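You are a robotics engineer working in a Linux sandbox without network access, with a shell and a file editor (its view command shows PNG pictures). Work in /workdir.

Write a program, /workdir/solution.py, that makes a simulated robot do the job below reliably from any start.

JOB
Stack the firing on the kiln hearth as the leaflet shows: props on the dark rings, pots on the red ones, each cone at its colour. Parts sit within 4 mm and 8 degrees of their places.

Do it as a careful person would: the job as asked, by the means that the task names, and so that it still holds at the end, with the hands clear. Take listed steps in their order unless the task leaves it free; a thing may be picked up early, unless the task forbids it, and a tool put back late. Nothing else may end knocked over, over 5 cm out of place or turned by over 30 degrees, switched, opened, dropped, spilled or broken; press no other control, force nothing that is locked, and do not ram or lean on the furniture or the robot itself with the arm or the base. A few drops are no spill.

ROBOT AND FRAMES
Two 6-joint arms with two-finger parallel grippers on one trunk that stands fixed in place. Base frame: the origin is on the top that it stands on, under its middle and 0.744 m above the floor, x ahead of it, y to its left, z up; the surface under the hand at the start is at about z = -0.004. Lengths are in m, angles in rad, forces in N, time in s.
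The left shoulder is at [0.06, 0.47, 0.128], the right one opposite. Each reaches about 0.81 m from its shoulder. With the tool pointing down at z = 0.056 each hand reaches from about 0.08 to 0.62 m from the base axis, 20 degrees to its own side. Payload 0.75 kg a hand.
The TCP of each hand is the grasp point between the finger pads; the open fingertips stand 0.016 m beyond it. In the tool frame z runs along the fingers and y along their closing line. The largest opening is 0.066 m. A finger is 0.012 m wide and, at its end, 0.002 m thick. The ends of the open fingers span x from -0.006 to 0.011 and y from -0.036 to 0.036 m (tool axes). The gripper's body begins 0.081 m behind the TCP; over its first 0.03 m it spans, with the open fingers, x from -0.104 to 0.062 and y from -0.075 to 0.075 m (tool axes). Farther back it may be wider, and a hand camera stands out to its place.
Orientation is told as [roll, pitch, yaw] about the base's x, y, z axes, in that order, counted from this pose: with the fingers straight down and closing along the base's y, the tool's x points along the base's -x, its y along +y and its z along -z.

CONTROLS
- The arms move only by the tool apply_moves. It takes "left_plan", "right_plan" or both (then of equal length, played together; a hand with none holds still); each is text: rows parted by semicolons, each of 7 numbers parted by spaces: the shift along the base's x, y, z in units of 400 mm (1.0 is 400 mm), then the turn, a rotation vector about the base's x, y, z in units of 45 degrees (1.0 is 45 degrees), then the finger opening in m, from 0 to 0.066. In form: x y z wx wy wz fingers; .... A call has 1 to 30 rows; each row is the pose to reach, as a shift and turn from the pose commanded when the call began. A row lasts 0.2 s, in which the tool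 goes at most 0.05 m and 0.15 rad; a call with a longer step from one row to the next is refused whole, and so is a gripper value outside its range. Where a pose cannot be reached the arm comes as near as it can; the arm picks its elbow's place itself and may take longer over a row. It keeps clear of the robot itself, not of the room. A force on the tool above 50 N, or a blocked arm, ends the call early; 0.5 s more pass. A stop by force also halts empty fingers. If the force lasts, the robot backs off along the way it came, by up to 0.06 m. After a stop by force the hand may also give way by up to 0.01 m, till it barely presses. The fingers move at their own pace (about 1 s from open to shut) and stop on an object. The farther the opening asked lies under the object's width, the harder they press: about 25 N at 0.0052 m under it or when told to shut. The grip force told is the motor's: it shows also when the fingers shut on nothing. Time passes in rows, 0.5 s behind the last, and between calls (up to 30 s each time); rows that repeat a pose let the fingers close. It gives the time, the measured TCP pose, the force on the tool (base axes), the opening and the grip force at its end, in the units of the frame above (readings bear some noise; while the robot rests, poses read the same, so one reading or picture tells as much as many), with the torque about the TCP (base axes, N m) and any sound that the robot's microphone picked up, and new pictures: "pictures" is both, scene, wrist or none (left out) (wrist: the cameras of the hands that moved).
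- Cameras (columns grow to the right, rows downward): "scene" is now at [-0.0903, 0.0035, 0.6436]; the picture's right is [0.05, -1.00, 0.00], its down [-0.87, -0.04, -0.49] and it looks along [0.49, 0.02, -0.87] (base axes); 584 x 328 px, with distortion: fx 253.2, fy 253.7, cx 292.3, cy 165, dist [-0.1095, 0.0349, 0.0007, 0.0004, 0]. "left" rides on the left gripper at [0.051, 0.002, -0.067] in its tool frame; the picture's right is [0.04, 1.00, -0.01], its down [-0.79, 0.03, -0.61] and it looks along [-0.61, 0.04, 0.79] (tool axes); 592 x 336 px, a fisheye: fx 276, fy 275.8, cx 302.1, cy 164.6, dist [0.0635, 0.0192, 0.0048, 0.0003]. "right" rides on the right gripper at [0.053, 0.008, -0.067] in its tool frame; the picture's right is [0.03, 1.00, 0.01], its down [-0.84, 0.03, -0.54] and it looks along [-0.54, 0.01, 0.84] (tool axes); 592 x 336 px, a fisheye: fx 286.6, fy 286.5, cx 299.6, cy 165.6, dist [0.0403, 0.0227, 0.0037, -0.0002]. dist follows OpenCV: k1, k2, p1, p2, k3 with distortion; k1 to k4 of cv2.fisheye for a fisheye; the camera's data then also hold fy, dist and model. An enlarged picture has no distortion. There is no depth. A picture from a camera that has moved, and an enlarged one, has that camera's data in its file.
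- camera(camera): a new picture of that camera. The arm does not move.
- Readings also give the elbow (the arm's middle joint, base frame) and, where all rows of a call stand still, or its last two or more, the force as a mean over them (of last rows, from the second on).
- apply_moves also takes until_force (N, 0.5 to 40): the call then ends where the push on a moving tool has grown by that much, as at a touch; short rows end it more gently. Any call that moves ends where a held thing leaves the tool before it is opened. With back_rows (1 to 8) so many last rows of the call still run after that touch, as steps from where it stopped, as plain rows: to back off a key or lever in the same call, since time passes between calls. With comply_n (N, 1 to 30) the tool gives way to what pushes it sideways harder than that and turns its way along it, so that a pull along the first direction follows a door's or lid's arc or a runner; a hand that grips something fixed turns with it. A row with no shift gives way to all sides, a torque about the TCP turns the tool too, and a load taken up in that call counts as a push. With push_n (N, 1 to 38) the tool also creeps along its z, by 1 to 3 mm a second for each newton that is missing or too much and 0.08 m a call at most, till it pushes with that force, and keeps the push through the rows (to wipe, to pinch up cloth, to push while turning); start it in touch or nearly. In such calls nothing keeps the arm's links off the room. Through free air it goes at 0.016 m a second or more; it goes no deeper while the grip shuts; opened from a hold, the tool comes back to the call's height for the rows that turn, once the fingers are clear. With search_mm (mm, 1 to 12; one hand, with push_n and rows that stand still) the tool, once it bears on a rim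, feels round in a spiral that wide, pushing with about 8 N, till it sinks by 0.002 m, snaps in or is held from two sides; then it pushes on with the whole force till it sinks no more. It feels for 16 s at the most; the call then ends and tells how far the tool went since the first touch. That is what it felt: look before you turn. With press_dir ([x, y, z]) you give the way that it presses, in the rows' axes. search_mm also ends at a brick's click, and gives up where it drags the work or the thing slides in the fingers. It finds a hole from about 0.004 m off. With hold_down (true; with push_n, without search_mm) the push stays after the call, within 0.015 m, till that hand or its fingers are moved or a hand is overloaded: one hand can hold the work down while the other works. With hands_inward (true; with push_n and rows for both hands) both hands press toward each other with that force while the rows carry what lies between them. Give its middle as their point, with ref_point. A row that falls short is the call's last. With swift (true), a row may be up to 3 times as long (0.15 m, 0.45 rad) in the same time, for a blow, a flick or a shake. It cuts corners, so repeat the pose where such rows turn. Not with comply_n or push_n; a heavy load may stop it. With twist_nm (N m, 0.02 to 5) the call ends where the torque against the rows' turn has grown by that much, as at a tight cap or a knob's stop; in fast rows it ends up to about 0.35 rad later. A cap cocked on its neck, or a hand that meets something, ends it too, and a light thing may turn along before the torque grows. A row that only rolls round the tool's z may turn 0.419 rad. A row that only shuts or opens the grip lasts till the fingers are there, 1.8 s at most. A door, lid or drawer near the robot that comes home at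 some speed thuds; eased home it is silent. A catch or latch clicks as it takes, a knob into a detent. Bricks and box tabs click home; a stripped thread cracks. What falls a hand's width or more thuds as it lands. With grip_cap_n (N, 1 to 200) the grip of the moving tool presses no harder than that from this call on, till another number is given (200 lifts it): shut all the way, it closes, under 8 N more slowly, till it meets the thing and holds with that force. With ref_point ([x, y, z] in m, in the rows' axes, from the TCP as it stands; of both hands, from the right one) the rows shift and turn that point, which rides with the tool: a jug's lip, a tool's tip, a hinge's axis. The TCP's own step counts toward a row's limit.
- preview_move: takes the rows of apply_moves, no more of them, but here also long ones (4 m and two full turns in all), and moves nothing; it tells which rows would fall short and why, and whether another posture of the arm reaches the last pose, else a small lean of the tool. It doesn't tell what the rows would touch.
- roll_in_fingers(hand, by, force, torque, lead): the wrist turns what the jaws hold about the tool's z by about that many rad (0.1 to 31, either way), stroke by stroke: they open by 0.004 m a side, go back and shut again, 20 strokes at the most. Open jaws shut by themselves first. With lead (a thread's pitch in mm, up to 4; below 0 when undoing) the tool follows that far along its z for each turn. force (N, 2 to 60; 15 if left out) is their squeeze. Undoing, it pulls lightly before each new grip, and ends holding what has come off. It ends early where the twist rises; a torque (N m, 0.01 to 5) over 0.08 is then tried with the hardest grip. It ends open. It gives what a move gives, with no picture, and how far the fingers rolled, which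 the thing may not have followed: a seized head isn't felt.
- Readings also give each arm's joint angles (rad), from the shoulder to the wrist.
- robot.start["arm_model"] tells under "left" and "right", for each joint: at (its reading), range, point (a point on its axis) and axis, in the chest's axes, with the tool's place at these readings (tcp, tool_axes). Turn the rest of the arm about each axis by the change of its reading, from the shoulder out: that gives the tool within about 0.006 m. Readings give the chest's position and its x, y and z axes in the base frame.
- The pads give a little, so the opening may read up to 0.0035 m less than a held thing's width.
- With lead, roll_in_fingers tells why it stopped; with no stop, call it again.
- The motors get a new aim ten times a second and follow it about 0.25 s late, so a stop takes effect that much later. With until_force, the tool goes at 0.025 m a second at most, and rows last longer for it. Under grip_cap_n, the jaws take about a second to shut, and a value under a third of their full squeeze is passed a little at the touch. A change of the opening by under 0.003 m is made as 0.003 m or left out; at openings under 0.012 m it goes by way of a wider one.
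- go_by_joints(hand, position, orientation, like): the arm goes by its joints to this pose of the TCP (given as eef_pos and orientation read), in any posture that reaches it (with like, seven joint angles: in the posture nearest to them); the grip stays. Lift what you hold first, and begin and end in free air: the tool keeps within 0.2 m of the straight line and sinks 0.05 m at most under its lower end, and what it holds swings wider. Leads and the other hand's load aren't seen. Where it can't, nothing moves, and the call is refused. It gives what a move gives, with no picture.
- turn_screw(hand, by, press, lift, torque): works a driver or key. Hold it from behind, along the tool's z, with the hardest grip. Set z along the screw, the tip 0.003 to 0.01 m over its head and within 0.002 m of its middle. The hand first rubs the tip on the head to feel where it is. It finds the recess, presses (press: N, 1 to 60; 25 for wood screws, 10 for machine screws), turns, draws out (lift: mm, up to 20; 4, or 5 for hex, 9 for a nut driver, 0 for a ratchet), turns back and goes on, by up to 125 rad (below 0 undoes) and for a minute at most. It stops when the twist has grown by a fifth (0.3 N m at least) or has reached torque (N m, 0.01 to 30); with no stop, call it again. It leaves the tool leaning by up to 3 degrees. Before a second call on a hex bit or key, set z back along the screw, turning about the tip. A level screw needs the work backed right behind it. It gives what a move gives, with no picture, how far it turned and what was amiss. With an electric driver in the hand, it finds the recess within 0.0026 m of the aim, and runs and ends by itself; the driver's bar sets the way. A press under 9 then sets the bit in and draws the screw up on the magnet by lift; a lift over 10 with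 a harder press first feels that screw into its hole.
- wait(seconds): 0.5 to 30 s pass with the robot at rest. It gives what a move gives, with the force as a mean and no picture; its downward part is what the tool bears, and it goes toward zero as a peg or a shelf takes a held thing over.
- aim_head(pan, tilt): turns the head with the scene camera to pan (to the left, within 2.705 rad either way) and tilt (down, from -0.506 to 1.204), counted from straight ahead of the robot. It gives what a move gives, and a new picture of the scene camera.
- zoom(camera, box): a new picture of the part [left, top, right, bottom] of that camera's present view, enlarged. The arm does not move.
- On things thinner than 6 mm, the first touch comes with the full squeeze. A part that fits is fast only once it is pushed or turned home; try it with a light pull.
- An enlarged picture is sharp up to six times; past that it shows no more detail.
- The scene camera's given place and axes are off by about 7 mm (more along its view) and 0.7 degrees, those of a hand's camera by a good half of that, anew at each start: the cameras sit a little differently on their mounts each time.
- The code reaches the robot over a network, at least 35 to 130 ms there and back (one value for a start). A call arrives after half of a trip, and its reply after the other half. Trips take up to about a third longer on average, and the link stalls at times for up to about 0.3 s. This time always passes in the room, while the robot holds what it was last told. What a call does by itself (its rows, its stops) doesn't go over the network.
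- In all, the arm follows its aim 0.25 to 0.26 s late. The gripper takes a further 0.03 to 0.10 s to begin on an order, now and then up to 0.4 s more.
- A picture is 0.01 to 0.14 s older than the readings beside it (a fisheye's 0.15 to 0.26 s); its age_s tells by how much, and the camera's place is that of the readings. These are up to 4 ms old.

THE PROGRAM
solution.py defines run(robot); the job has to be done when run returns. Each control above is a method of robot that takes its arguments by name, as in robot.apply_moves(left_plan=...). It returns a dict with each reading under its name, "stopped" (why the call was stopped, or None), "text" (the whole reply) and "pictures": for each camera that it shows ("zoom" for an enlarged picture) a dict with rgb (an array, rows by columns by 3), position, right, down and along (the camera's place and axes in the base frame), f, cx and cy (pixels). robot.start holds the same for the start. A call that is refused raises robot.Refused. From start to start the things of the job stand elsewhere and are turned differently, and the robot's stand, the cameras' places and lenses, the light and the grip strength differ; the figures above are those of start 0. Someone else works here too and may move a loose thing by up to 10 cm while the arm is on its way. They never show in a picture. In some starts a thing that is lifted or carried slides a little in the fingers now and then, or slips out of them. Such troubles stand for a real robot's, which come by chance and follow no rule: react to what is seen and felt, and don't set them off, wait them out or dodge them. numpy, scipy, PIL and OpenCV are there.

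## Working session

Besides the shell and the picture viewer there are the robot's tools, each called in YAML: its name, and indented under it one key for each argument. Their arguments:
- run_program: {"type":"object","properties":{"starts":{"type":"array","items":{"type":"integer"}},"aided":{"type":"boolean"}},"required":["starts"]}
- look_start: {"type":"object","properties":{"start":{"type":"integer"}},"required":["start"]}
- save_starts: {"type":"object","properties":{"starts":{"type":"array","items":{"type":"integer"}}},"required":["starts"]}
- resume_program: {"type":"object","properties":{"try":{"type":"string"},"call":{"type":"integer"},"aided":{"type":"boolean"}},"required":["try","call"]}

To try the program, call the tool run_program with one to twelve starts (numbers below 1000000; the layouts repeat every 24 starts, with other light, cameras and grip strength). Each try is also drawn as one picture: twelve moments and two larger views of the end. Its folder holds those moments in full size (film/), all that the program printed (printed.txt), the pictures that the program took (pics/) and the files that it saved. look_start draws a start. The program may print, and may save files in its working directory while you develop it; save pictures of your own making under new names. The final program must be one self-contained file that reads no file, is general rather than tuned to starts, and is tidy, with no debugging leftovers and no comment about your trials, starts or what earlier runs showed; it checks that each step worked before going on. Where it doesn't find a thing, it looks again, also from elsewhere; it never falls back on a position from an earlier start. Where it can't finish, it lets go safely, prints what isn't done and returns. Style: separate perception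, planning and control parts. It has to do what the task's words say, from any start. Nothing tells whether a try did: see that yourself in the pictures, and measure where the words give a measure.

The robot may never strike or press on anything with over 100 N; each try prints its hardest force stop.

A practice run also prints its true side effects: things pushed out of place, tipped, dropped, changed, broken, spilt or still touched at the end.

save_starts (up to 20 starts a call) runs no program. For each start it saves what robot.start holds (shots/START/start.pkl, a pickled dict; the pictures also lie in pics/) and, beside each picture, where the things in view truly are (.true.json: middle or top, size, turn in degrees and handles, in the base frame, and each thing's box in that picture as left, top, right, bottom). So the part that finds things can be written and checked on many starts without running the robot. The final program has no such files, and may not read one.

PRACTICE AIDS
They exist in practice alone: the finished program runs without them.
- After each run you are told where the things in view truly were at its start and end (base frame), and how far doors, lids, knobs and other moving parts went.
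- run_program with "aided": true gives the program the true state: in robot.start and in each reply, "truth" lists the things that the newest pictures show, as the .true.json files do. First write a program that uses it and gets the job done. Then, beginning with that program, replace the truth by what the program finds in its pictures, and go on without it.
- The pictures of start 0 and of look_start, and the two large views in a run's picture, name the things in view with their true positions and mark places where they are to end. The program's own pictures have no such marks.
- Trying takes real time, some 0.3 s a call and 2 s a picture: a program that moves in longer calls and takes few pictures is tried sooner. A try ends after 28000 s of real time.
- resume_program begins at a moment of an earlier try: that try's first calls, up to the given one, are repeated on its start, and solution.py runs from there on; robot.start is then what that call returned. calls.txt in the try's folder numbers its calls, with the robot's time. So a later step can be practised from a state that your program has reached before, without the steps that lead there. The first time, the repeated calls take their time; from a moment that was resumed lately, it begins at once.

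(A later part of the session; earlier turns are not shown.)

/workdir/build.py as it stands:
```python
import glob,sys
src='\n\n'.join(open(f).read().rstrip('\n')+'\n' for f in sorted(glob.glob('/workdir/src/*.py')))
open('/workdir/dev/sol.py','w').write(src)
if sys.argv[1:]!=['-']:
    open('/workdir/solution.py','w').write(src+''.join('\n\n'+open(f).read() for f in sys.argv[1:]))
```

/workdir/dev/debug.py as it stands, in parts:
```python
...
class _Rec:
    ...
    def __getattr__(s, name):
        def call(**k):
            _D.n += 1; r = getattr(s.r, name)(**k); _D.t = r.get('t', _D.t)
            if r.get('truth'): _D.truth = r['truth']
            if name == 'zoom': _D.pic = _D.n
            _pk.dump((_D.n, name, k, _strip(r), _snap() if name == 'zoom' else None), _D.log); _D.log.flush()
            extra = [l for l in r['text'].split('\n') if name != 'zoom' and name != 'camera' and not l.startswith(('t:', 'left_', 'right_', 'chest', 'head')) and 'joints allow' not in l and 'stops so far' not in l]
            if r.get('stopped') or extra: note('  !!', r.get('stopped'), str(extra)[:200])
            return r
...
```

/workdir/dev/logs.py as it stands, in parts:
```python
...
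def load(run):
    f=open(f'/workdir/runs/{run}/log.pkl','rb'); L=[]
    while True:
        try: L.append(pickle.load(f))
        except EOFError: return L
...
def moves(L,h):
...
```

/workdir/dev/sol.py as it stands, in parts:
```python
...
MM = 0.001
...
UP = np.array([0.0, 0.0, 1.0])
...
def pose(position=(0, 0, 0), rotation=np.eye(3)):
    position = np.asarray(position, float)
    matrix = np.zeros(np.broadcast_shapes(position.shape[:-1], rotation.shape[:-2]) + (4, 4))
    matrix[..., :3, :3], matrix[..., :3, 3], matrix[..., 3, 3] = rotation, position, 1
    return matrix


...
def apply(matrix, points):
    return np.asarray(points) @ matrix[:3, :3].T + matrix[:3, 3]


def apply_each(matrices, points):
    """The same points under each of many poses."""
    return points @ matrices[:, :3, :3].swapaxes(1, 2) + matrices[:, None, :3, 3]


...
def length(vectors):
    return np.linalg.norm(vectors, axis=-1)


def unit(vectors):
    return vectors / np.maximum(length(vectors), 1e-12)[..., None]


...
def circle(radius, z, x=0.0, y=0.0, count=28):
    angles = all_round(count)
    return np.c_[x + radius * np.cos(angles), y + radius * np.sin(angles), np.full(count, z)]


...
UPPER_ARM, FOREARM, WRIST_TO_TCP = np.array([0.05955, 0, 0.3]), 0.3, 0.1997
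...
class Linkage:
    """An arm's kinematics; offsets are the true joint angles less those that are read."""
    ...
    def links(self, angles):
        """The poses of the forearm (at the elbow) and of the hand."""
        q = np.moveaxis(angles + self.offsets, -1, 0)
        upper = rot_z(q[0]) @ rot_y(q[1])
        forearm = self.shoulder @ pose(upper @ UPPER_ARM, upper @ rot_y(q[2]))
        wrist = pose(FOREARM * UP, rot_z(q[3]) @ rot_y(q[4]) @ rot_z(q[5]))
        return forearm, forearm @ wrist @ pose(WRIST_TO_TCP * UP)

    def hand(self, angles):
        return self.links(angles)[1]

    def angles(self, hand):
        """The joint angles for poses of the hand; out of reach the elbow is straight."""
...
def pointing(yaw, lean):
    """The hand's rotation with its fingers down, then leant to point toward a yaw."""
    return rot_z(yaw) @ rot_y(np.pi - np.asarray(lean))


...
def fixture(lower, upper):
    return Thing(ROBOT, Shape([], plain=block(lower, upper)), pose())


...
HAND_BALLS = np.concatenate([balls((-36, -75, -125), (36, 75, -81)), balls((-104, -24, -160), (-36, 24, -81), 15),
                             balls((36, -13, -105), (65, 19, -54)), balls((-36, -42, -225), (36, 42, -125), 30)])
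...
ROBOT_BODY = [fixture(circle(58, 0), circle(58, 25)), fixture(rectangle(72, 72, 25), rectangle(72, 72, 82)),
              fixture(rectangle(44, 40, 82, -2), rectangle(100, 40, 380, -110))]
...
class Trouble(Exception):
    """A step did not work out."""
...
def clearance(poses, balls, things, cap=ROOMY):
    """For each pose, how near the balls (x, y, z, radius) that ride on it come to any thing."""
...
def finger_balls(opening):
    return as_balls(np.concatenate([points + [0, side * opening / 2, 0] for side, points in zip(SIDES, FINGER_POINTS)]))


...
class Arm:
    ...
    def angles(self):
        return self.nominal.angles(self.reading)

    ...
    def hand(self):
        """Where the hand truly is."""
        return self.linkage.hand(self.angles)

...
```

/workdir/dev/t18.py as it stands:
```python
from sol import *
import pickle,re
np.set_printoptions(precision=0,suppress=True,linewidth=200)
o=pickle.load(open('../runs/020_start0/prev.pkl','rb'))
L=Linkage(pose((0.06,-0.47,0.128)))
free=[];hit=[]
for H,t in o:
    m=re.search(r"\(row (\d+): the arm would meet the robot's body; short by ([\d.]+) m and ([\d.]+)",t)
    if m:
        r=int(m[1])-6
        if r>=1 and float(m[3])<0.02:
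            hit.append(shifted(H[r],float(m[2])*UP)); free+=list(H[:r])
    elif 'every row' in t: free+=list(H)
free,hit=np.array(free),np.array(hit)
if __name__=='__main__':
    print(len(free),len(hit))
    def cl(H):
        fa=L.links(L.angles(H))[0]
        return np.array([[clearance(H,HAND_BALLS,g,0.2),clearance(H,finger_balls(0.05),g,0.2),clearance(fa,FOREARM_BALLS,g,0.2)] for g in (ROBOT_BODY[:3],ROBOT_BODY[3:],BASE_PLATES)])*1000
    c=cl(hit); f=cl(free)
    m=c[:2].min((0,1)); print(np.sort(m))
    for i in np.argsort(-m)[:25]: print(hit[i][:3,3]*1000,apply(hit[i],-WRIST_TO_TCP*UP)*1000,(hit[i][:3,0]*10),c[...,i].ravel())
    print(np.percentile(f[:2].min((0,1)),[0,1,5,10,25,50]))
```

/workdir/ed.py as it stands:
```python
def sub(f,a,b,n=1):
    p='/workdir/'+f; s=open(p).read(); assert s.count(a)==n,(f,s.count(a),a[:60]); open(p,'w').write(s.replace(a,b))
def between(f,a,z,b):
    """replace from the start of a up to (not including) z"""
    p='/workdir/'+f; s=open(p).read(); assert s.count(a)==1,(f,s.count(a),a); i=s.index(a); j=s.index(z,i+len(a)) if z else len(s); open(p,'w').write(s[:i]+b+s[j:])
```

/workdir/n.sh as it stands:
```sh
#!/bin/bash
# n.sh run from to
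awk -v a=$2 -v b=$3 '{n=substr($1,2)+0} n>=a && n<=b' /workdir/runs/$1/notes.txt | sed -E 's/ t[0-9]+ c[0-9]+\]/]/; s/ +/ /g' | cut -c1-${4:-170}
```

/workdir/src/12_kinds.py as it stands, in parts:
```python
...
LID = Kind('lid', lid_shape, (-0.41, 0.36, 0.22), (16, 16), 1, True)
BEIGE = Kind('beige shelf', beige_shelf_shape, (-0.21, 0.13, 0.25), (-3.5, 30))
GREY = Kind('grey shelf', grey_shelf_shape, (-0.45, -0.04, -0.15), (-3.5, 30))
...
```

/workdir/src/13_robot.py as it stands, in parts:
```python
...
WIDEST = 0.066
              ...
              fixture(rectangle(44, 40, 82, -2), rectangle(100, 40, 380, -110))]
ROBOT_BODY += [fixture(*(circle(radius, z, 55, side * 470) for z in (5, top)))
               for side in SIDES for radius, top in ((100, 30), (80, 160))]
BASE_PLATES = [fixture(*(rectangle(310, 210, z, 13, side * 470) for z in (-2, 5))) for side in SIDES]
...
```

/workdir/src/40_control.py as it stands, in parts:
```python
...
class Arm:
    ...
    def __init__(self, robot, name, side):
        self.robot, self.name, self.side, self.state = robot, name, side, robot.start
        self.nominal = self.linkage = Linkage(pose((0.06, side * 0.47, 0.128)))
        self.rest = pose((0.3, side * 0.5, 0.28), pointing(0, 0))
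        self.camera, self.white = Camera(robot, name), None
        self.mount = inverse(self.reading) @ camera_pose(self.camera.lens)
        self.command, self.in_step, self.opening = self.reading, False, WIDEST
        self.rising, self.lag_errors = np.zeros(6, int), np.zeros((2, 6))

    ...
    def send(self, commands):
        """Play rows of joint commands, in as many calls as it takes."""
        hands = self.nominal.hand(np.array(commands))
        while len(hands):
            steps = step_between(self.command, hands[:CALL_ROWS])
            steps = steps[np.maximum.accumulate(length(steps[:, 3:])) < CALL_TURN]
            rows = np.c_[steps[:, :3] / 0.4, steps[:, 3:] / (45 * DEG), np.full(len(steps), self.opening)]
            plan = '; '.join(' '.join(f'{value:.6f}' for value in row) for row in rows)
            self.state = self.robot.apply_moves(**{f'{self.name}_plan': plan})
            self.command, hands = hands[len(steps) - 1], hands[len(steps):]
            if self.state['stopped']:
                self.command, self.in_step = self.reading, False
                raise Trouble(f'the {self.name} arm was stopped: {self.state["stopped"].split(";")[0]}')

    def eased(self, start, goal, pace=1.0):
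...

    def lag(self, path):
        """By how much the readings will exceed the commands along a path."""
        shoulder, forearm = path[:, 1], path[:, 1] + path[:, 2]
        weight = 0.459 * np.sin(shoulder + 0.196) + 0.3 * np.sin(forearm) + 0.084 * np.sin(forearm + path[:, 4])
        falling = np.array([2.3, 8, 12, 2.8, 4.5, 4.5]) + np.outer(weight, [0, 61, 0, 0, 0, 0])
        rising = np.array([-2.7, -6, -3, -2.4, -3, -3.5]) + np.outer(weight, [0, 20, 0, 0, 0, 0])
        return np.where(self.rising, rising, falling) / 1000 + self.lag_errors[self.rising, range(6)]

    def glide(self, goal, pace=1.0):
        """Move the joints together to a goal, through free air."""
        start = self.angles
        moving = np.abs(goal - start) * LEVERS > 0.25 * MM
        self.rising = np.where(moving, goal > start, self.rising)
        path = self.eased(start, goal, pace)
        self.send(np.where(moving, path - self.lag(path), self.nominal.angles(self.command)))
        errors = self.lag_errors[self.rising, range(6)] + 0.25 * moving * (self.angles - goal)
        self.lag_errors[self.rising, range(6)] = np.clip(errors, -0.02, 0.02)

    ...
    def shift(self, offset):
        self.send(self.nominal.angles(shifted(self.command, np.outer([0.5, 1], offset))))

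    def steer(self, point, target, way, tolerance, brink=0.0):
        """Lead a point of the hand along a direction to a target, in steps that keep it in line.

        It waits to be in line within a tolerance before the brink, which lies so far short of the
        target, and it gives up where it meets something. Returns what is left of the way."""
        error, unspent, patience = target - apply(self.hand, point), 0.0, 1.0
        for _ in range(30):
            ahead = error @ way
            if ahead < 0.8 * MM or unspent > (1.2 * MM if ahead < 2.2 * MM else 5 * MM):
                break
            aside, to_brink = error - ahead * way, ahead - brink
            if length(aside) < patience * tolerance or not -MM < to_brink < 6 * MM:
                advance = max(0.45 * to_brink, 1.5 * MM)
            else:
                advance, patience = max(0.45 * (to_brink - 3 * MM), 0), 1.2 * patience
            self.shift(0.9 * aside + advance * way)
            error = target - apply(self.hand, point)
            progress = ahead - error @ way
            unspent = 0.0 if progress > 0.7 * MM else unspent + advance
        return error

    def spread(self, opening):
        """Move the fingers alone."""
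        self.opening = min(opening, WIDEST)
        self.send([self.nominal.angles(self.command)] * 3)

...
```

```bash
cd /workdir/dev && cat logs.py | head -30; cat > t19.py <<'EOF'
from t18 import *
from logs import load
ex=[]
for run in ('019_start11','019_start6','019_start8'):
    for n,name,k,r,s in load(run):
        if "meet the robot" in r.get('text',''):
            R=Rotation.from_euler('xyz',r['right_orientation']).as_matrix()@pointing(0,0); ex.append(pose(r['right_eef_pos'],R)); print(run,n,np.array(r['right_eef_pos'])*1000,L.angles(ex[-1])*100, r['right_opening'])
ex=np.array(ex)
def cl(H,g): return np.minimum(clearance(H,HAND_BALLS,g,0.2)-2*MM,clearance(H,finger_balls(0.05),g,0.2))*1000
print(cl(ex,ROBOT_BODY))
for R,top,x in ((100,185,55),(105,190,55),(110,195,55),(105,190,62),(110,195,62)):
    g=ROBOT_BODY[:3]+[fixture(*(circle(R,z,x,-470) for z in (5,top)))]
    print(R,top,x,np.sort(cl(hit,g))[-12:],(cl(free,g)<3).sum(),cl(ex,g))
print((cl(free,ROBOT_BODY)<3).sum())
c=cl(hit,ROBOT_BODY[:3]); print(np.sort(c[c<60]))
EOF
python3 t19.py
```

```text
from dry import *
import glob,json
def load(run):
    f=open(f'/workdir/runs/{run}/log.pkl','rb'); L=[]
    while True:
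        try: L.append(pickle.load(f))
        except EOFError: return L
def reading(r,h): return pose(r[h+'_eef_pos'],Rotation.from_euler('xyz',r[h+'_orientation']).as_matrix()@pointing(0,0))
def joints(r,h): s=1 if h=='left' else -1; return np.delete(r[h+'_joint angles'],2)*[-s,1,1,-s,1,-s]
def moves(L,h):
    side=1 if h=='left' else -1; K=Linkage(pose((0.06,side*0.47,0.128))); cmd=None; out=[]
    for n,name,k,r,_ in L:
        if name=='go_by_joints' and k['hand']==h: cmd=pose(k['position'],pointing(0,0))
        if name=='apply_moves' and h+'_plan' in k and cmd is not None:
            rows=np.array([[float(v) for v in x.split()] for x in k[h+'_plan'].split(';')]); C=np.array([nudged(cmd,x[:6]*([0.4]*3+[45*DEG]*3)) for x in rows]); cmd=C[-1]
            out.append(dict(n=n,c=K.angles(cmd),rows=K.angles(C),q=joints(r,h),e=K.angles(reading(r,h)),T=reading(r,h),F=K.hand(joints(r,h)),o=rows[-1,6],gap=r[h+'_opening'],r=r))
            if r['stopped']: cmd=reading(r,h)
    return out
class Pic:
    def __init__(s,n,cam,meta,file,snap): s.n,s.cam,s.meta,s.file,s.snap=n,cam,meta,file,snap
    def view(s): return viewof(dict(s.meta,rgb=cv2.imread(s.file)[...,::-1].copy()))
def pics(run):
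    Z=[x for x in load(run) if x[1]=='zoom']; F=sorted(glob.glob(f'/workdir/runs/{run}/pics/*_zoom.png'),key=lambda f:int(f.split('/')[-1].split('_')[0]))
    return [Pic(n,k['camera'],r['pictures']['zoom'],f,s) for (n,_,k,r,s),f in zip(Z,F)]
def survey(P,i=0,head=None):
    V=[p.view() for p in P[i:i+9]]; read=V[0].camera; down=inverse(read)@pose(read[:3,3],LOOKING_DOWN); head=read if head is None else head
    for v in V: v.camera=head
    x,y,z=head[:3,3]; return merge(V,head@down,750,np.array([y-0.7,x-0.85])/z,np.array([y+0.66,x+0.1])/z)
def surveys(P):
    """indices in P where a survey starts"""
019_start11 884 [ 255.4 -426.5   68.8] [-46.746 -33.074 267.344  80.118 108.584 131.674] 0.0655
019_start11 886 [ 255.4 -426.5   68.8] [-46.746 -33.074 267.344  80.118 108.584 131.674] 0.0655
019_start6 782 [ 114.3 -303.2   28.7] [186.583  -3.669 257.069 -58.75  113.738 -87.593] 0.0555
019_start6 783 [ 114.4 -303.2   28.7] [186.54   -3.677 257.079 -58.776 113.723 -87.614] 0.0555
019_start6 805 [ 110.  -300.4   36. ] [197.573   4.091 254.192 -63.904 124.322 239.392] 0.0555
019_start6 806 [ 110.  -300.4   35.9] [197.573   4.13  254.199 -63.913 124.285 239.42 ] 0.0555
019_start6 830 [ 115.7 -303.8   27.3] [185.354  -2.611 256.672 -58.361 113.713 -87.967] 0.0555
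019_start6 831 [ 115.7 -304.    26.8] [185.353  -2.324 256.673 -58.346 113.642 -87.985] 0.0555
019_start6 832 [ 115.7 -304.    26.8] [185.353  -2.324 256.673 -58.346 113.642 -87.985] 0.0555
019_start6 855 [ 116.9 -302.7   31.4] [190.503   0.395 256.235 -62.784 118.391 233.463] 0.0555
019_start6 856 [ 116.9 -302.9   31.4] [190.608   0.292 256.376 -62.856 118.33  233.442] 0.0555
019_start6 857 [ 116.9 -302.9   31.4] [190.608   0.292 256.376 -62.856 118.33  233.442] 0.0555
[15.705 15.705 26.006 26.017 26.357 26.357 26.204 26.057 26.057 25.629 25.352 25.352]
100 185 55 [ 1.688  2.313  3.157  3.613  5.082  6.705  7.88   8.621  9.589  9.783 10.515 11.75 ] 558 [-4.175 -4.175  8.058  8.047 11.843 11.843  8.879  8.856  8.856  9.281  8.931  8.931]
105 190 55 [-0.663  0.112  0.281  1.688  2.91   3.613  3.651  4.823  6.705  9.589 10.515 11.75 ] 668 [-9.145 -9.145  3.088  3.077  6.873  6.873  3.909  3.886  3.886  4.311  3.961  3.961]
110 195 55 [-1.319 -0.911 -0.694 -0.663 -0.147  0.281  1.688  3.613  6.705  9.589 10.515 11.75 ] 782 [-14.115 -14.115  -1.882  -1.893   1.903   1.903  -1.061  -1.084  -1.084  -0.659  -1.009  -1.009]
105 190 62 [-0.911 -0.694 -0.663 -0.026  0.281  0.583  1.688  3.613  6.705  9.589 10.515 11.75 ] 729 [-16.095 -16.095   3.816   3.828   7.663   7.663   4.699   4.676   4.676   5.044   4.721   4.721]
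110 195 62 [-1.965 -1.649 -0.911 -0.694 -0.663  0.281  1.688  3.613  6.705  9.589 10.515 11.75 ] 843 [-21.065 -21.065  -1.154  -1.142   2.693   2.693  -0.271  -0.294  -0.294   0.074  -0.249  -0.249]
221
[-15.458 -13.375 -12.051  -9.833  -8.908  -7.026  -4.273  -3.464  -1.965  -1.649  -0.911  -0.694  -0.663   0.281   1.688   3.613   6.705   9.589  10.515  11.75 ]
```

```bash
cd /workdir/dev && cat > t19.py <<'EOF'
from t18 import *
def cl(H,g): return np.array([clearance(H,HAND_BALLS,g,0.2)-2*MM,clearance(H,finger_balls(0.05),g,0.2)])*1000
c=np.array([cl(hit,[g]) for g in ROBOT_BODY[:3]])
for i in np.flatnonzero((c.min((0,1))<60)&(c.min((0,1))>-1)): print(hit[i][:3,3]*1000,apply(hit[i],-WRIST_TO_TCP*UP)*1000,(hit[i][:3,0]*10),c[...,i].ravel())
EOF
python3 t19.py; cat dry.py | cut -c1-220
```

```text
[-43. -86.  54.] [ 100. -156.  176.] [ 5. -3. -8.] [48. 13. 11. 11. 17. 23.]
[ 16. -71.  67.] [ -37. -138.  248.] [-6. -7. -4.] [61. 24. 41.  7.  7. 13.]
[103.  21. 213.] [-23.  72. 359.] [-7.  3. -7.] [182. 171. 125. 114.  -1.  42.]
[ 22. -72.  80.] [176. -59. 206.] [-6. -1.  8.] [60. 44. 42.  0. 26. 12.]
[166.  44.  60.] [ 23.  68. 198.] [-7.  1. -7.] [27. 49.  9. 55. -1. 70.]
[ 44. -56.  68.] [ 56. -56. 267.] [10. -1. -1.] [88. 27. 42. -1.  1. 12.]
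[  29. -107.   23.] [ -35. -112.  212.] [-9. -1. -3.] [36. 12.  4. 10.  7. 24.]
[ 63.   7. 109.] [129. -95. 267.] [ 4. -7. -6.] [86. 67. 45. 10. 23. 18.]
[23. 83. 61.] [173.  52. 188.] [-6.  1.  8.] [54. 25. 29.  2. 39. 12.]
[  4. -84.  64.] [ 121. -148.  213.] [ 7. -4. -7.] [66. 22. 35. 12. 32. 24.]
"""Dry run of the planner on surveyed layouts, no robot."""
from geo import *; import sys,time,os
np.set_printoptions(precision=3,suppress=True,linewidth=200)
KINDS={k.name:k for k in SHELVES+SMALL_KINDS}
def world_of(d):
    w=World.__new__(World); w.scale=d['scale']; w.white=d['white']; w.backdrop=d['backdrop']; w.shapes={k:k.build(w.scale) for k in (HEARTH,)+SHELVES+SMALL_KINDS}
    w.hearth=Thing(HEARTH,w.shapes[HEARTH],d['hearth']); w.leaflet=Thing(LEAFLET,leaflet_shape(d['leaflet'][0]),d['leaflet'][1])
    w.parts=[Thing(KINDS[n],w.shapes[KINDS[n]],T,s) for n,T,s in d['parts']]; w.rack=[Thing(KINDS[n],w.shapes[KINDS[n]],T) for n,T in d['rack']]
    w.last_seen={}; w.steps=leaflet_steps(); w.seats=[s for st in w.steps for s in st]; return w
def layout(s):
    f=f'/workdir/dev/world{s}.pkl'
    if not os.path.exists(f):
        log=pickle.load(open(f'/workdir/runs/007_start{s}/log.pkl','rb')); V=[viewof(c) for c in zooms(log,'tile')]
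        c=V[0].camera[:3,3]; M=merge(V,pose(c,LOOKING_DOWN),750,np.array([c[1]-0.7,c[0]-0.85])/c[2],np.array([c[1]+0.66,c[0]+0.1])/c[2]); w=World(M); print(s,'missing',[k.name for k in w.missing()])
        pickle.dump(dict(scale=w.scale,white=w.white,backdrop=w.backdrop,hearth=w.hearth.pose,leaflet=(w.leaflet.shape.half[0]*2000,w.leaflet.pose),parts=[(p.kind.name,p.pose,p.score) for p in w.parts],rack=[(p.kind.name
    return world_of(pickle.load(open(f,'rb')))
class Fake:
    def __init__(s,name,side): s.name=name; s.side=side; s.linkage=s.nominal=Linkage(pose((0.06,side*0.47,0.128))); s.hand=s.rest=pose((0.3,side*0.5,0.28),pointing(0,0)); s.opening=s.gap=0.066; s.n=[]
    @property
    def angles(s): return s.linkage.angles(s.hand)
    def glide(s,q,*a,**k): s.hand=s.linkage.hand(q); s.n.append(round(s.hand[2,3]*100))
def dry(w,verbose,most=34):
    arms=[Fake('left',1),Fake('right',-1)]; P=Planner(w,arms); H={a:Handler(a,w,P) for a in arms}; out=[]
    nv=[sum(P.vantage(a,w.hearth.middle,a.side*y,*st) is not None for y,*st in VANTAGES) for a in arms]
    try:
        for _ in range(most):
            seats=w.pending()
            if not seats: break
            t0=time.time(); m=P.tidy() or P.rescue(seats) or P.next_move(seats); t1=time.time(); a=m.arm; j=H[a]; a.n=[]; a.opening=a.gap=P.opening(m.part); out.append(m); p0=m.part.pose[:2,3]
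            j.travel(backed(m.part.pose@m.grip,STAND_OFF)); a.hand=shifted(m.part.pose@m.grip,HOVER*UP); a.opening=a.gap=P.width(m.part); a.n.append('|'); j.part,j.grip=m.part,m.grip
            g=P.release(a,m.part,m.grip,[m.goal]); j.travel(shifted(g@m.grip,HOVER*UP)); j.part=None; m.part.pose=g; a.opening=P.opening(m.part); a.hand=backed(g@m.grip,STAND_OFF); a.n.append('|'); j.travel(a.rest)
            if verbose: print('%-12s %-5s %-5s cost %5.1f lean %3.0f'%(m.part.kind.name,a.name,'seat' if m.seat else 'aside',m.cost,np.arctan2(-m.grip[2,0],-m.grip[2,2])/DEG),p0,g[:2,3],'tilt %.0f'%(tilt_of(g)/DEG),'%.1f
    except Trouble as t: print('TROUBLE',t,out and out[-1].part.kind.name)
    return nv,len(out),[(m.part.kind.name,round(m.cost)) for m in out if m.cost>(12 if m.seat else 22)][:5]
if __name__=='__main__':
    for s in map(int,sys.argv[1:]): t=time.time(); print(s,*dry(layout(s),len(sys.argv)==2),'%.0fs'%(time.time()-t))
```

```bash
cd /workdir && grep -H '!!' runs/01[789]_*/notes.txt | grep -v "robot's body" | sed -E 's/runs.//; s/.notes.txt//; s/ t[0-9]+ c[0-9]+//' | cut -c1-210 | head -30; grep -h "steer" runs/019_start8/notes.txt | sed -E 's/ t[0-9]+ c[0-9]+//' | awk 'NF>12' | cut -c1-260 | head -14
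```

```text
018_start2:[2]   !! None ['left hand out of reach, approached as far as the arm can: row 8 (row 8: joint 5 at its end (1 is at the shoulder); short by 0.009 m and 0.017 rad)']
018_start2:[390]   !! stopped in row 7 (right hand): the held thing left the tool; the commanded pose is now the measured one ['stopped in row 7 (right hand): the held thing left the tool; the commanded pose is
018_start9:[2]   !! None ['left hand out of reach, approached as far as the arm can: row 8 (row 8: joint 5 at its end (1 is at the shoulder); short by 0.005 m and 0.017 rad)']
018_start9:[513]   !! stopped in row 6 (right hand): the held thing left the tool; the commanded pose is now the measured one ['stopped in row 6 (right hand): the held thing left the tool; the commanded pose is
019_start11:[784]   !! stopped in row 7 (left hand): the held thing left the tool; the commanded pose is now the measured one ['stopped in row 7 (left hand): the held thing left the tool; the commanded pose is 
019_start6:[187]   !! stopped in row 7 (left hand): the held thing left the tool; the commanded pose is now the measured one ['stopped in row 7 (left hand): the held thing left the tool; the commanded pose is n
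019_start6:[993]   !! None ['right hand out of reach, approached as far as the arm can: row 2 (row 2: the arm is stretched; short by 0.014 m and 0.07 rad)']
019_start6:[994]   !! None ['right hand out of reach, approached as far as the arm can: row 1 (row 1: the arm is stretched; short by 0.027 m and 0.105 rad)']
019_start8:[534]   !! None ['heard: thud']
019_start8:[659]   !! stopped in row 2 (left hand): the force on the tool passed its limit at 50 N (the readings are from after the stop); the commanded pose is now the measured one ['stops so far: 1, the harde
019_start8:[660]   !! None ['stops so far: 1, the hardest at 50 N']
019_start8:[661]   !! None ['stops so far: 1, the hardest at 50 N']
019_start8:[662]   !! None ['stops so far: 1, the hardest at 50 N']
019_start8:[663]   !! None ['stops so far: 1, the hardest at 50 N']
019_start8:[664]   !! None ['stops so far: 1, the hardest at 50 N']
019_start8:[665]   !! None ['stops so far: 1, the hardest at 50 N']
019_start8:[677]   !! None ['stops so far: 1, the hardest at 50 N']
019_start8:[678]   !! None ['stops so far: 1, the hardest at 50 N']
019_start8:[680]   !! None ['stops so far: 1, the hardest at 50 N']
019_start8:[682]   !! None ['stops so far: 1, the hardest at 50 N']
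019_start8:[683]   !! None ['stops so far: 1, the hardest at 50 N']
019_start8:[684]   !! None ['stops so far: 1, the hardest at 50 N']
019_start8:[685]   !! None ['stops so far: 1, the hardest at 50 N']
019_start8:[686]   !! None ['stops so far: 1, the hardest at 50 N']
019_start8:[687]   !! None ['stops so far: 1, the hardest at 50 N']
019_start8:[688]   !! None ['stops so far: 1, the hardest at 50 N']
019_start8:[689]   !! None ['stops so far: 1, the hardest at 50 N']
019_start8:[690]   !! None ['stops so far: 1, the hardest at 50 N']
019_start8:[691]   !! None ['stops so far: 1, the hardest at 50 N']
019_start8:[692]   !! None ['stops so far: 1, the hardest at 50 N']
[693]   steer 19.2/0.5 10.3/2.3 6.6/0.7 4.7/1.8 4.1/2.3 3.8/2.6 3.5/3.9 3.4/4.4 3.6/4.3 3.7/4.4 3.8/4.5 3.9/4.4 3.9/4.4
[755]   steer 18.9/0.3 10.8/2.6 6.7/1.1 4.4/2.3 3.9/3.0 3.4/3.7 3.0/4.8 3.3/4.7 3.5/4.5 3.8/4.3 4.0/4.1 4.1/4.1
[787]   steer 19.8/0.1 11.0/0.8 7.3/0.9 5.3/1.7 4.8/2.3 4.2/2.8 3.8/3.6 3.6/4.1 3.4/4.4 3.7/4.5 4.1/4.7 4.5/5.0
```

```bash
cd /workdir && sed -i "s/'stops so far' not in l\]/'stops so far' not in l and 'hardest at' not in l]/" dev/debug.py; grep -c "hardest at' not in" dev/debug.py; ./n.sh 019_start6 975 1000 200; echo; ./n.sh 019_start8 645 660 200 | grep -v 'stops so'; python3 - <<'EOF'
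import re,glob,numpy as np
# final remainders of pick / place steers
for f in sorted(glob.glob('/workdir/runs/01[789]_*/notes.txt')):
    out=[];kind=None
    for l in open(f):
        if 'MOVE' in l: kind=' '.join(l.split()[4:6]); first=True
        if ' steer ' in l:
            s=l.split('steer')[1].split(); a,b=map(float,s[-1].split('/'))
            if a>2.5 or b>2.5: out.append('%s %s %s(%d)'%(kind,'pick' if first else 'put',s[-1],len(s)))
            first=False
    print(f.split('/')[-2],'; '.join(out)[:420])
EOF
```

```text
1
[975] glide 45mm [1.1 0. 0. ] at [356. 137. 204.] gap 56.4
[976] glide 375mm [ 0.1 -0.3 0.4] at [300. 500. 280.] gap 56.4
[977] REVIEW tall prop 0.92 0.6/0.0; tall prop 0.96 1.6/0.0; tall prop 0.95 1.7/0.0; vase 0.88 0.5/0.0;
[978] PUT vase 1 1.61 0.91 -0.16 1.12 0.50 -0.10 0.24 -0.07 0.00
[978] MOVE vase right seat cost 4.5 lean -10 from [ 352.9 -342.8 -4. ] yaw 0 tilt 0 to [346.5 23. 102.7] yaw -93 tilt 0
[979] glide 274mm [-21.2 4.4 22.6] at [ 346. -330. 120.] gap 55.8
[980] near vase 0.93 [0.2 0.2 0.7] [-0. 0. 0.]
[981] glide 69mm [-21.2 2.9 24.4] at [ 340. -335. 77.] gap 55.8
[982] near vase 0.95 [ 0.3 -0.4 0.1] [-0.1 0. 0. ]
[988] steer 40.5/25.3 16.9/8.0 9.7/0.6 7.8/2.7 6.3/4.0 1.0/1.0 0.6/0.5
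[989] spread 0.0 -> 36.6 force 33 [-0.2 0.6 -0.1] [ 0. -0.1 0.2]
[990] glide 20mm [-16.7 -8.2 22.4] at [ 342. -348. 77.] gap 36.6
[991] glide 30mm [-14.7 -6.2 22.5] at [ 327. -354. 129.] gap 36.6
[993] !! None ['right hand out of reach, approached as far as the arm can: row 2 (row 2: the arm is stretched; short by 0.014 m and 0.07 rad)']
[993] glide 369mm [ 6.2 -11.2 10.7] at [337. -20. 271.] gap 36.3
[994] !! None ['right hand out of reach, approached as far as the arm can: row 1 (row 1: the arm is stretched; short by 0.027 m and 0.105 rad)']
[994] glide 89mm [ -8.3 -36.5 76.5] at [338. -19. 267.] gap 36.3
[1000] TROUBLE the same step has failed again and again

[645] glide 295mm [-0.6 -0.6 -0.2] at [208. 288. 96.] gap 46.0
[646] glide 30mm [-0.8 -1.3 0.6] at [208. 287. 67.] gap 46.0
[647] near grey shelf 0.86 [-0.8 -0.8 0.1] [-0. -0.1 -0. ]
[648] glide 46mm [ 0.3 -0.5 -0.6] at [237. 283. 31.] gap 46.0
[649] near grey shelf 0.88 [ 0.2 0.1 -0.3] [-0.2 0. -0.1]
[659] TROUBLE the left arm was stopped: stopped in row 2 (left hand): the force on the tool passed its limit at 50 N (the readings are from after the stop)
[660] glide 19mm [ 0.5 -1.6 0.7] at [235. 281. 37.] gap 46.0
017_start0 short prop put 8.9/0.5(5); orange cone put 6.3/2.9(12); yellow cone put 3.9/1.8(11); yellow cone put 11.9/1.0(11)
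017_start1 beige shelf put 9.3/1.2(4); beige shelf put 14.4/2.1(5); grey shelf pick 3.8/1.1(13); grey shelf put 9.1/0.8(6); grey shelf put 19.4/2.4(6); orange cone put 2.0/3.3(9); orange cone put 8.2/2.8(11); purple cone pick -1.1/2.7(6); purple cone put 4.9/3.2(12); yellow cone put 3.0/2.5(13)
018_start11 
018_start2 beige shelf pick 3.1/0.9(8)
018_start3 beige shelf put 5.3/1.6(6); beige shelf put 5.9/1.1(4); vase right pick -1.4/2.8(5)
018_start4 cup right put 7.1/1.2(4); beige shelf put 3.9/1.8(10); beige shelf put 10.9/3.2(3); cone holder put 9.7/2.1(4)
018_start5 short prop put 14.1/1.1(2); short prop put 4.3/2.0(8); short prop put 13.7/1.3(2)
018_start9 beige shelf put 7.7/1.9(6); beige shelf put 8.0/0.3(5); beige shelf put 6.6/1.2(5); beige shelf put 11.3/1.2(3)
019_start11 short prop pick -0.7/3.5(5); short prop pick -1.1/3.0(4); short prop pick 8.3/1.2(4); cup right put 7.3/1.7(4); grey shelf pick 3.3/1.2(11); jar right pick 63.1/3.6(2)
019_start5 
019_start6 vase right pick 10.6/1.0(4); vase right pick 18.0/1.8(3); vase right pick 7.7/0.6(6); vase right pick 9.7/0.5(6); vase right put 2.7/0.8(8); vase right put 18.6/1.2(3)
019_start8 grey shelf pick 3.9/4.4(13); grey shelf pick 4.4/3.3(10); grey shelf pick 4.1/4.1(12); grey shelf pick 4.5/5.0(12)
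```

```bash
cd /workdir/dev && cat > t20.py <<'EOF'
from logs import *
run,h,a,b=sys.argv[1],sys.argv[2],int(sys.argv[3]),int(sys.argv[4])
M=moves(load(run),h); np.set_printoptions(precision=1,formatter={'float':lambda v:'%5.1f'%v})
for p,m in zip(M,M[1:]):
    if a<=m['n']<=b:
        K=Linkage(pose((0.06,(1 if h=='left' else -1)*0.47,0.128)))
        print(m['n'],len(m['rows']),'dc',(K.hand(m['c'])-K.hand(p['c']))[:3,3]*1000,'dr',(m['T']-p['T'])[:3,3]*1000,'lag',((m['e']-m['c'])*1000)[[0,1,2,4]],'F',np.array(m['r'][h+'_ft_force']))
EOF
grep -n "MOVE beige" -A24 ../runs/018_start9/notes.txt | grep -E "MOVE|steer" | sed -E 's/ t[0-9]+ c[0-9]+//' | cut -c1-150
```

```text
211:[249] MOVE beige shelf left seat cost 3.7 lean 10 from [270.9 365.   14. ] yaw -92 tilt 0 to [377.5  42.   99.2] yaw -93 tilt 0
216-[257]   steer 20.4/0.3 10.9/1.3 5.4/0.2 1.9/0.5 -0.0/1.4
226-[269]   steer 3.8/1.7 3.8/1.6 3.8/1.6 3.8/1.6 7.0/0.9 7.7/1.9
230-[275]   steer 4.3/1.8 4.3/2.1 4.3/2.0 7.8/0.7 8.0/0.3
234-[281]   steer 5.3/1.7 5.3/1.7 5.4/1.6 6.3/0.8 6.6/1.2
```

```bash
cd /workdir/dev && python3 t20.py 018_start9 left 253 300; echo; python3 t20.py 019_start8 left 648 659
```

```text
254 2 dc [  1.8   0.2  -9.0] dr [  0.5  -0.1  -9.6] lag [ -6.1  -4.9  -5.0  11.7] F [  0.8  -0.3   4.1]
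255 2 dc [  2.0   0.2  -4.6] dr [  2.4   0.3  -5.1] lag [ -5.1  -2.4  -5.1   9.5] F [  0.4  -0.4   4.6]
256 2 dc [  0.2  -0.1  -2.4] dr [  0.8   0.1  -3.4] lag [ -1.9   2.8  -6.0   6.5] F [  0.9  -0.4   2.9]
257 2 dc [ -0.1  -0.2  -1.5] dr [ -0.7   0.9  -2.1] lag [  0.3   1.4  -2.0   4.6] F [ -0.1   0.4   3.7]
258 3 dc [  0.0   0.0   0.0] dr [  0.0  -0.2  -0.1] lag [ -0.5   2.1  -2.2   4.2] F [  0.0   0.2   3.6]
259 6 dc [  5.6  -3.6  30.2] dr [ -1.5   0.9  17.6] lag [ -2.8  34.5  18.1  -4.3] F [  1.3   0.6 -13.8]
260 7 dc [ -3.3   2.4  58.4] dr [ -3.0   1.9  57.8] lag [  2.5  23.0  26.5  -4.3] F [  2.0  -1.6 -12.6]
261 15 dc [108.0 -323.3  24.5] dr [114.1 -323.8  21.2] lag [  4.8  19.7  18.9  -3.6] F [ -7.5  11.9  -9.4]
263 5 dc [ -1.9   2.7  11.9] dr [ -1.3   0.1  -8.5] lag [  4.2  69.4  -0.2   5.9] F [  7.3 -12.0  -5.8]
265 2 dc [  0.8  -1.3  -0.4] dr [ -0.3  -0.3   0.0] lag [  3.5  63.3   8.8   3.1] F [  4.8  -6.7  -6.9]
266 2 dc [  1.1  -1.0  -0.4] dr [  0.0   0.0   0.0] lag [  2.8  57.1  17.9   0.3] F [  3.2  -3.8  -8.6]
267 2 dc [  1.1  -1.0  -0.4] dr [  0.0   0.0   0.0] lag [  2.2  50.9  27.2  -2.6] F [ -0.7   2.2 -10.1]
268 2 dc [  1.1  -1.0  -1.7] dr [  1.0  -1.9   3.2] lag [  0.8  44.7  21.7   0.1] F [ -3.0   5.5  -9.9]
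269 2 dc [  0.1   0.8  -3.2] dr [  0.6  -0.9   0.6] lag [  0.2  45.7   7.8   6.4] F [  0.6   0.6  -8.4]
270 4 dc [ -5.0   5.1   8.3] dr [ -2.0   3.0  -3.2] lag [  2.1  73.0  -0.0  -0.9] F [  6.2 -10.5  -7.6]
272 2 dc [  1.0  -1.2  -0.6] dr [ -0.2   0.2   0.0] lag [  1.1  66.4   9.1  -1.6] F [  2.8  -4.8  -8.6]
273 2 dc [  1.2  -1.4  -0.6] dr [  0.0  -0.1   0.0] lag [  0.5  58.8  19.9  -4.6] F [  0.9   0.0  -9.4]
274 2 dc [  1.2  -1.3  -0.6] dr [  0.9  -0.9   3.5] lag [  0.6  50.3  20.7  -2.5] F [ -1.5   4.3 -10.4]
275 2 dc [  0.4  -0.4  -3.5] dr [  0.2  -0.3   0.1] lag [  0.9  47.5  13.1   5.9] F [  2.1  -2.5  -6.9]
276 4 dc [ -3.0   2.7   8.0] dr [ -0.9   1.0  -2.6] lag [  0.8  76.8  -1.6  11.1] F [  7.2 -11.5  -6.6]
278 2 dc [  1.0  -1.1  -1.0] dr [  0.0   0.0   0.0] lag [  0.3  70.3   5.8  10.3] F [  3.2  -5.0  -9.5]
279 2 dc [  1.0  -1.1  -1.0] dr [  0.0  -0.1   0.1] lag [ -0.3  64.0  12.5  10.0] F [ -0.7   0.3 -10.5]
280 2 dc [  1.0  -1.0  -1.1] dr [  0.6  -0.5   0.9] lag [  0.2  56.9  17.8   7.3] F [ -1.7   2.0  -9.4]
281 2 dc [  0.5  -0.5  -2.8] dr [  0.9  -1.6   0.2] lag [ -0.2  54.1  12.7   6.8] F [  3.1  -5.4  -6.6]
282 5 dc [ -3.9   6.0   7.9] dr [ -2.0   4.6  -0.8] lag [  0.4  73.1  10.4   0.1] F [  5.0  -7.1  -9.3]
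284 2 dc [  1.6  -3.2  -1.2] dr [  0.9  -1.5   3.9] lag [  0.9  58.4  18.2   0.8] F [ -1.2   2.8 -11.4]
285 2 dc [  0.8  -1.8  -4.3] dr [  0.4  -0.9   1.7] lag [  1.3  48.9  14.2   8.9] F [ -2.6   5.0 -10.2]
286 4 dc [ -1.5   2.4   7.2] dr [ -0.2  -0.9  -2.1] lag [ -1.4  74.1   2.1   7.2] F [  5.6  -8.2  -7.8]
288 2 dc [  0.5  -0.3  -4.2] dr [ -0.3   0.1  -2.5] lag [ -2.3  71.3   1.3  10.8] F [  8.3 -13.1  -6.5]
289 2 dc [  0.8  -0.4  -3.0] dr [  0.4  -0.2  -1.4] lag [ -2.5  66.3   4.4   8.3] F [  7.9 -12.2  -6.2]
290 2 dc [  0.4  -0.2  -2.4] dr [ -0.2  -0.1  -1.2] lag [ -3.4  65.0   2.5  11.7] F [  7.7 -11.0  -5.3]
291 2 dc [  0.6  -0.1  -1.9] dr [  0.2  -0.3   0.0] lag [ -4.1  64.0  -2.1  16.7] F [  6.6 -10.4  -6.4]
292 2 dc [  0.4   0.2  -1.9] dr [  0.5  -0.1  -2.3] lag [ -4.4  63.5   0.3  11.9] F [  7.5 -11.0  -5.9]
293 2 dc [ -0.1   0.3  -1.5] dr [  0.0   0.6  -1.8] lag [ -4.0  63.0   2.3  10.1] F [  6.5 -11.8  -6.1]
294 3 dc [  0.0   0.0   0.0] dr [  0.7  -1.1   8.8] lag [ -4.4  46.9   1.7   5.2] F [  7.7 -10.9   1.1]
295 6 dc [ -6.1  -1.3  34.3] dr [ -2.9  -0.8  31.0] lag [  1.7  49.5   8.1  -0.3] F [  0.0   0.3  -4.6]
296 7 dc [-10.2   4.1  41.0] dr [ -9.7   2.5  40.3] lag [  1.0  42.5  23.6 -11.6] F [  1.1   0.0  -4.1]
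297 21 dc [-74.0 452.5  65.6] dr [-70.7 454.9  89.2] lag [ -0.5  24.5   0.4  -5.1] F [  6.2  -0.1   4.0]

648 8 dc [ 29.0  -3.5 -34.6] dr [ 29.3  -4.0 -35.5] lag [  0.2   0.4  -2.2  -1.6] F [ -1.3  -1.3   2.9]
650 2 dc [  5.6  -0.2  -6.6] dr [  5.5  -0.4  -6.4] lag [ -0.6  -0.2  -2.9  -0.9] F [  0.0  -1.1   2.6]
651 2 dc [  3.1  -0.2  -3.7] dr [  2.1  -0.2  -2.4] lag [ -7.7  -6.7  -1.2   4.9] F [ -4.6   1.4   6.8]
652 2 dc [  2.1  -0.2  -2.6] dr [  2.4  -1.1  -0.5] lag [ -7.3 -16.4  -0.1   3.4] F [ -7.0   3.1  13.1]
653 2 dc [ -0.3   0.9  -1.8] dr [  1.5  -0.8  -0.1] lag [ -6.1 -15.9  -6.0   7.9] F [ -6.1   4.1  18.1]
654 2 dc [ -1.4   1.6  -2.2] dr [  0.4  -0.1   0.0] lag [ -0.9 -21.0 -10.3   6.6] F [ -4.1   3.1  21.1]
655 2 dc [ -1.7   1.8  -2.3] dr [  0.1  -0.1   0.0] lag [  1.9 -25.2 -14.9   8.6] F [  0.0   0.8  23.0]
656 2 dc [ -1.8   1.9  -2.3] dr [ -0.2   0.0   0.1] lag [  3.8 -31.1 -17.4  10.4] F [  1.3   1.0  28.2]
657 2 dc [ -1.7   2.0  -2.4] dr [ -0.1   0.0   0.1] lag [  5.7 -37.0 -22.2  13.0] F [  1.5  -0.1  31.8]
658 2 dc [ -1.6   2.1  -2.5] dr [ -0.1   0.0   0.1] lag [  7.7 -44.0 -25.8  15.2] F [  0.5   0.6  38.9]
659 2 dc [ -0.8   2.1  -3.6] dr [ -0.4  -0.4   0.5] lag [ -0.5 -58.2 -24.8  24.3] F [  0.2   1.3   1.1]
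```

```bash
cd /workdir/dev && cat > t21.py <<'EOF'
from logs import *
import re
np.set_printoptions(precision=1,formatter={'float':lambda v:'%5.1f'%v})
def band(q):
    w=0.459*np.sin(q[1]+0.196)+0.3*np.sin(q[1]+q[2])+0.084*np.sin(q[1]+q[2]+q[4])
    return np.array([-2.7,-6+20*w,-3,-2.4,-3,-3.5]),np.array([2.3,8+61*w,12,2.8,4.5,4.5])
free=[];S=[]
for d in sorted(glob.glob('/workdir/runs/01[789]_*')):
    run=d.split('/')[-1]
    if run in('019_start5','018_start11'): continue
    L=load(run); M={m['n']:(m,h) for h in('left','right') for m in moves(L,h)}; kind=None
    for l in open(d+'/notes.txt'):
        if not l.startswith('['): continue
        n=int(l[1:].split()[0])
        if "robot's body" in l: break
        if 'MOVE' in l: kind=l.split('MOVE ')[1].split()[:2]; first=True
        if ' steer ' in l:
            s=[tuple(map(float,x.split('/'))) for x in l.split('steer')[1].split()][1:]
            for i,(a,b) in enumerate(s):
                m,h=M[n-len(s)+1+i]; lo,hi=band(m['e']); lag=(m['e']-m['c'])*1000; ex=lag-np.clip(lag,lo,hi)
                sh=kind[1]=='shelf'
                if a>(3 if not sh and kind[1]!='cone' and kind[0]!='lid' else 8) and not(sh and not first): free.append(ex)
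            first=False
        if 'glide' in l and kind and kind[1]=='shelf' and n in M and M[n][0]['o']==0 and M[n][0]['gap']>0.02:
            m,h=M[n]; lo,hi=band(m['e']); dq=m['rows'][-1]-m['rows'][max(-4,-len(m['rows']))]
            K=Linkage(pose((0.06,(1 if h=='left' else -1)*0.47,0.128))); fa,hd=K.links(m['e'])
            p=[x for x in range(n-1,n-6,-1) if x in M][0]; dq=m['e']-M[p][0]['e']
            S.append((run,kind[0],length((hd-K.shoulder)[:2,3]),length((hd-fa)[:2,3]),(m['e']-m['c'])*1000-np.where(dq>0,lo,hi),dq*1000))
free=np.array(free); print(len(free)); print(np.percentile(free,[0,0.3,1,5,95,99,99.7,100],axis=0))
for j,lev in((1,2),(2,3)):
    for k in('beige','grey'):
        for sg in(1,-1):
            r=np.array([s[4][j]/s[lev] for s in S if s[1]==k and s[5][j]*sg>15]); print(j,k,sg,len(r),np.percentile(r,[10,50,90]))
for run in sorted({s[0] for s in S}): print(run,[round(np.median([s[4][1]/s[2] for s in S if s[0]==run and s[1]==k and s[5][1]<-15] or [0])) for k in('beige','grey')],end='; ')
EOF
python3 t21.py
```

```text
1201
[[-15.8 -12.5 -31.3 -27.6 -11.2 -26.0]
 [-14.2 -10.6 -17.6 -20.6  -7.1 -21.3]
 [ -6.8  -7.4 -13.0 -12.3  -3.9 -12.3]
 [ -2.1  -5.2  -8.0  -4.2   0.0  -4.2]
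 [  3.0   0.0   0.0   3.3   7.9   3.1]
 [  6.1   5.4   5.7   7.6  12.0   6.9]
 [  9.2  17.5   9.2  10.9  15.0  13.3]
 [ 16.3  23.4  20.4  14.7  23.4  17.7]]
1 beige 1 10 [  3.0  14.2  24.9]
1 beige -1 17 [  7.4  28.0  55.2]
1 grey 1 6 [ -1.4  12.0  25.7]
1 grey -1 13 [ 28.8  42.9  53.4]
2 beige 1 10 [ -2.2  16.4  31.4]
2 beige -1 29 [  3.2  24.8  47.2]
2 grey 1 9 [ -3.5  30.4  63.5]
2 grey -1 18 [  2.1  26.0  51.1]
017_start0 [8, 23]; 017_start1 [42, 45]; 018_start2 [17, 0]; 018_start3 [52, 37]; 018_start4 [1, 34]; 018_start9 [39, 56]; 019_start11 [53, 51]; 019_start6 [33, 0]; 019_start8 [31, 0]; 
```

```bash
cd /workdir && python3 - <<'EOF'
from ed import *
sub('src/13_robot.py','''ROBOT_BODY += [fixture(*(circle(radius, z, 55, side * 470) for z in (5, top)))
               for side in SIDES for radius, top in ((100, 30), (80, 160))]''','''ROBOT_BODY += [fixture(*(circle(112, z, 55, side * 470) for z in (5, 192))) for side in SIDES]''')
sub('src/12_kinds.py','(-3.5, 30)','(0.5, 30)',2)
f='src/40_control.py'
sub(f,'''        self.command, self.in_step, self.opening = self.reading, False, WIDEST
''','''        self.command, self.in_step, self.opening, self.laden = self.reading, False, WIDEST, False
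''')
sub(f,'''            if self.state['stopped']:
                self.command, self.in_step = self.reading, False
                raise Trouble(f'the {self.name} arm was stopped: {self.state["stopped"].split(";")[0]}')
''','''            reason = self.state['stopped'] or self.in_step and 'out of reach' in self.state['text'] and 'out of reach'
            if reason:
                self.command, self.in_step = self.reading, False
                raise Trouble(f'the {self.name} arm did not get there ({reason.split(";")[0]})')
''')
between(f,'    def lag(self, path):','    def glide(','''    def lags(self, angles):
        """By how much the readings exceed the commands while the joints fall, and while they rise."""
        upper, forearm, hand = np.sin(np.cumsum(angles[:, [1, 2, 4]], 1) + [0.196, 0, 0]).T
        elbow_load = self.laden * (0.3 * forearm + 0.2 * hand)
        torques = np.c_[0.459 * upper + 0.3 * forearm + 0.084 * hand + 0.2 * self.laden * upper + 0.65 * elbow_load, elbow_load]
        lags = np.tile([[[2.3, 8, 12, 2.8, 4.5, 4.5]], [[-2.7, -6, -3, -2.4, -3, -3.5]]], (len(angles), 1))
        lags[..., 1:3] += [[[61, 25]], [[20, 25]]] * torques
        return lags / 1000 + self.lag_errors[:, None]

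    def strain(self):
        """How far the hand is held off its command by something other than friction."""
        falling, rising = self.nominal.angles(self.command) + self.lags(self.angles[None])[:, 0]
        return length((self.nominal.hand(np.clip(self.angles, rising, falling)) - self.reading)[:3, 3])

''')
sub(f,'''        self.send(np.where(moving, path - self.lag(path), self.nominal.angles(self.command)))''','''        falling, rising = path - self.lags(path)
        self.send(np.where(moving, np.where(self.rising, rising, falling), self.nominal.angles(self.command)))''')
between(f,'''        error, unspent, patience =''','''    def spread(''','''        error, unspent, patience = target - apply(self.hand, point), 0.0, 1.0
        for _ in range(30):
            ahead = error @ way
            blocked = unspent > 0.02 or (unspent > 2.5 * MM and self.strain() > 4.5 * MM)
            if ahead < 0.8 * MM or (ahead < 2.2 * MM and unspent > 1.2 * MM) or blocked:
                break
            aside, to_brink = error - ahead * way, ahead - brink
            if length(aside) < patience * tolerance or not -MM < to_brink < 6 * MM:
                advance = max(0.45 * to_brink, 1.5 * MM)
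            else:
                advance, patience = max(0.45 * (to_brink - 3 * MM), 0), 1.2 * patience
            step = 0.9 * aside + advance * way
            self.shift(step)
            before, error = error, target - apply(self.hand, point)
            unspent = 0.0 if (before - error) @ unit(step) > 0.7 * MM else unspent + length(step)
        return error

''')
EOF
python3 build.py - && cd dev && (python3 dry.py 0 1 2 3 4 5 & python3 dry.py 6 7 8 9 10 11; wait)
```

```text
0 [6, 7] 23 [] 74s
1 [6, 7] 24 [] 86s
2 [6, 7] 24 [] 68s
3 [7, 7] 24 [] 82s
4 [6, 7] 22 [] 71s
5 [6, 7] 24 [] 77s
6 [6, 7] 24 [] 76s
7 [6, 7] 22 [] 69s
TROUBLE no grey shelf can be taken to its place vase
8 [7, 6] 14 [] 54s
9 missing ['grey shelf']
9 [6, 7] 34 [('short prop', 53), ('short prop', 53), ('short prop', 53), ('short prop', 53), ('short prop', 53)] 312s
10 [6, 7] 22 [] 31s
11 [6, 7] 22 [] 31s
```

```bash
cd /workdir/dev && python3 - <<'EOF'
from logs import *
L=load('018_start9'); s=[x[4] for x in L if x[4]][0]; pickle.dump(s,open('world9.pkl','wb'))
EOF
cat > t19.py <<'EOF'
from t18 import *
from scipy.optimize import least_squares
np.set_printoptions(precision=1)
near=lambda H: H[length(H[:,:2,3]-(0.06,-0.47))<0.3]
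hit,free=near(hit),near(free)
def d(H,p):
    out=[]
    for c in ([p[2],0,p[3],p[4]],[p[5],p[6],p[7],p[8]],[p[5],-p[6],p[7],p[8]],[p[9],0,p[10],p[11]],[p[12],0,p[13],p[14]]):
        P=apply_each(H,np.array([c[:3]])*MM)[:,0]*1000-(p[0],-470,0); P[:,2]-=np.clip(P[:,2],0,p[1]); out.append(length(P)-c[3])
    return np.min(out,0)
best_=None; rng=np.random.default_rng(0)
for k in range(12):
    p0=np.array([58,128,0,-20,130,0,50,-100,120,-70,-120,120,40,-80,110.])+rng.normal(0,12,15)
    r=least_squares(lambda p:np.r_[d(hit,p),np.minimum(d(free,p),0),0.02*(p-p0)],p0,loss='soft_l1',f_scale=3)
    if best_ is None or r.cost<best_.cost: best_=r
p=best_.x; print(p); print(np.percentile(d(hit,p),[0,5,25,50,75,95,100]),np.sort(d(free,p))[:10])
EOF
python3 t19.py
```

```text
[  61.3   42.5  -71.3 -168.1  163.8   -0.6   26.1  -42.4  151.2  -62.6 -121.8  102.3   -6.   140.5   35.6]
[-19.5  -8.4  -2.5   1.5   6.8  17.6  47.3] [-16.6  -9.4  -6.1  -3.9  -3.8  -3.7  -3.6  -3.6  -3.2  -2.9]
```

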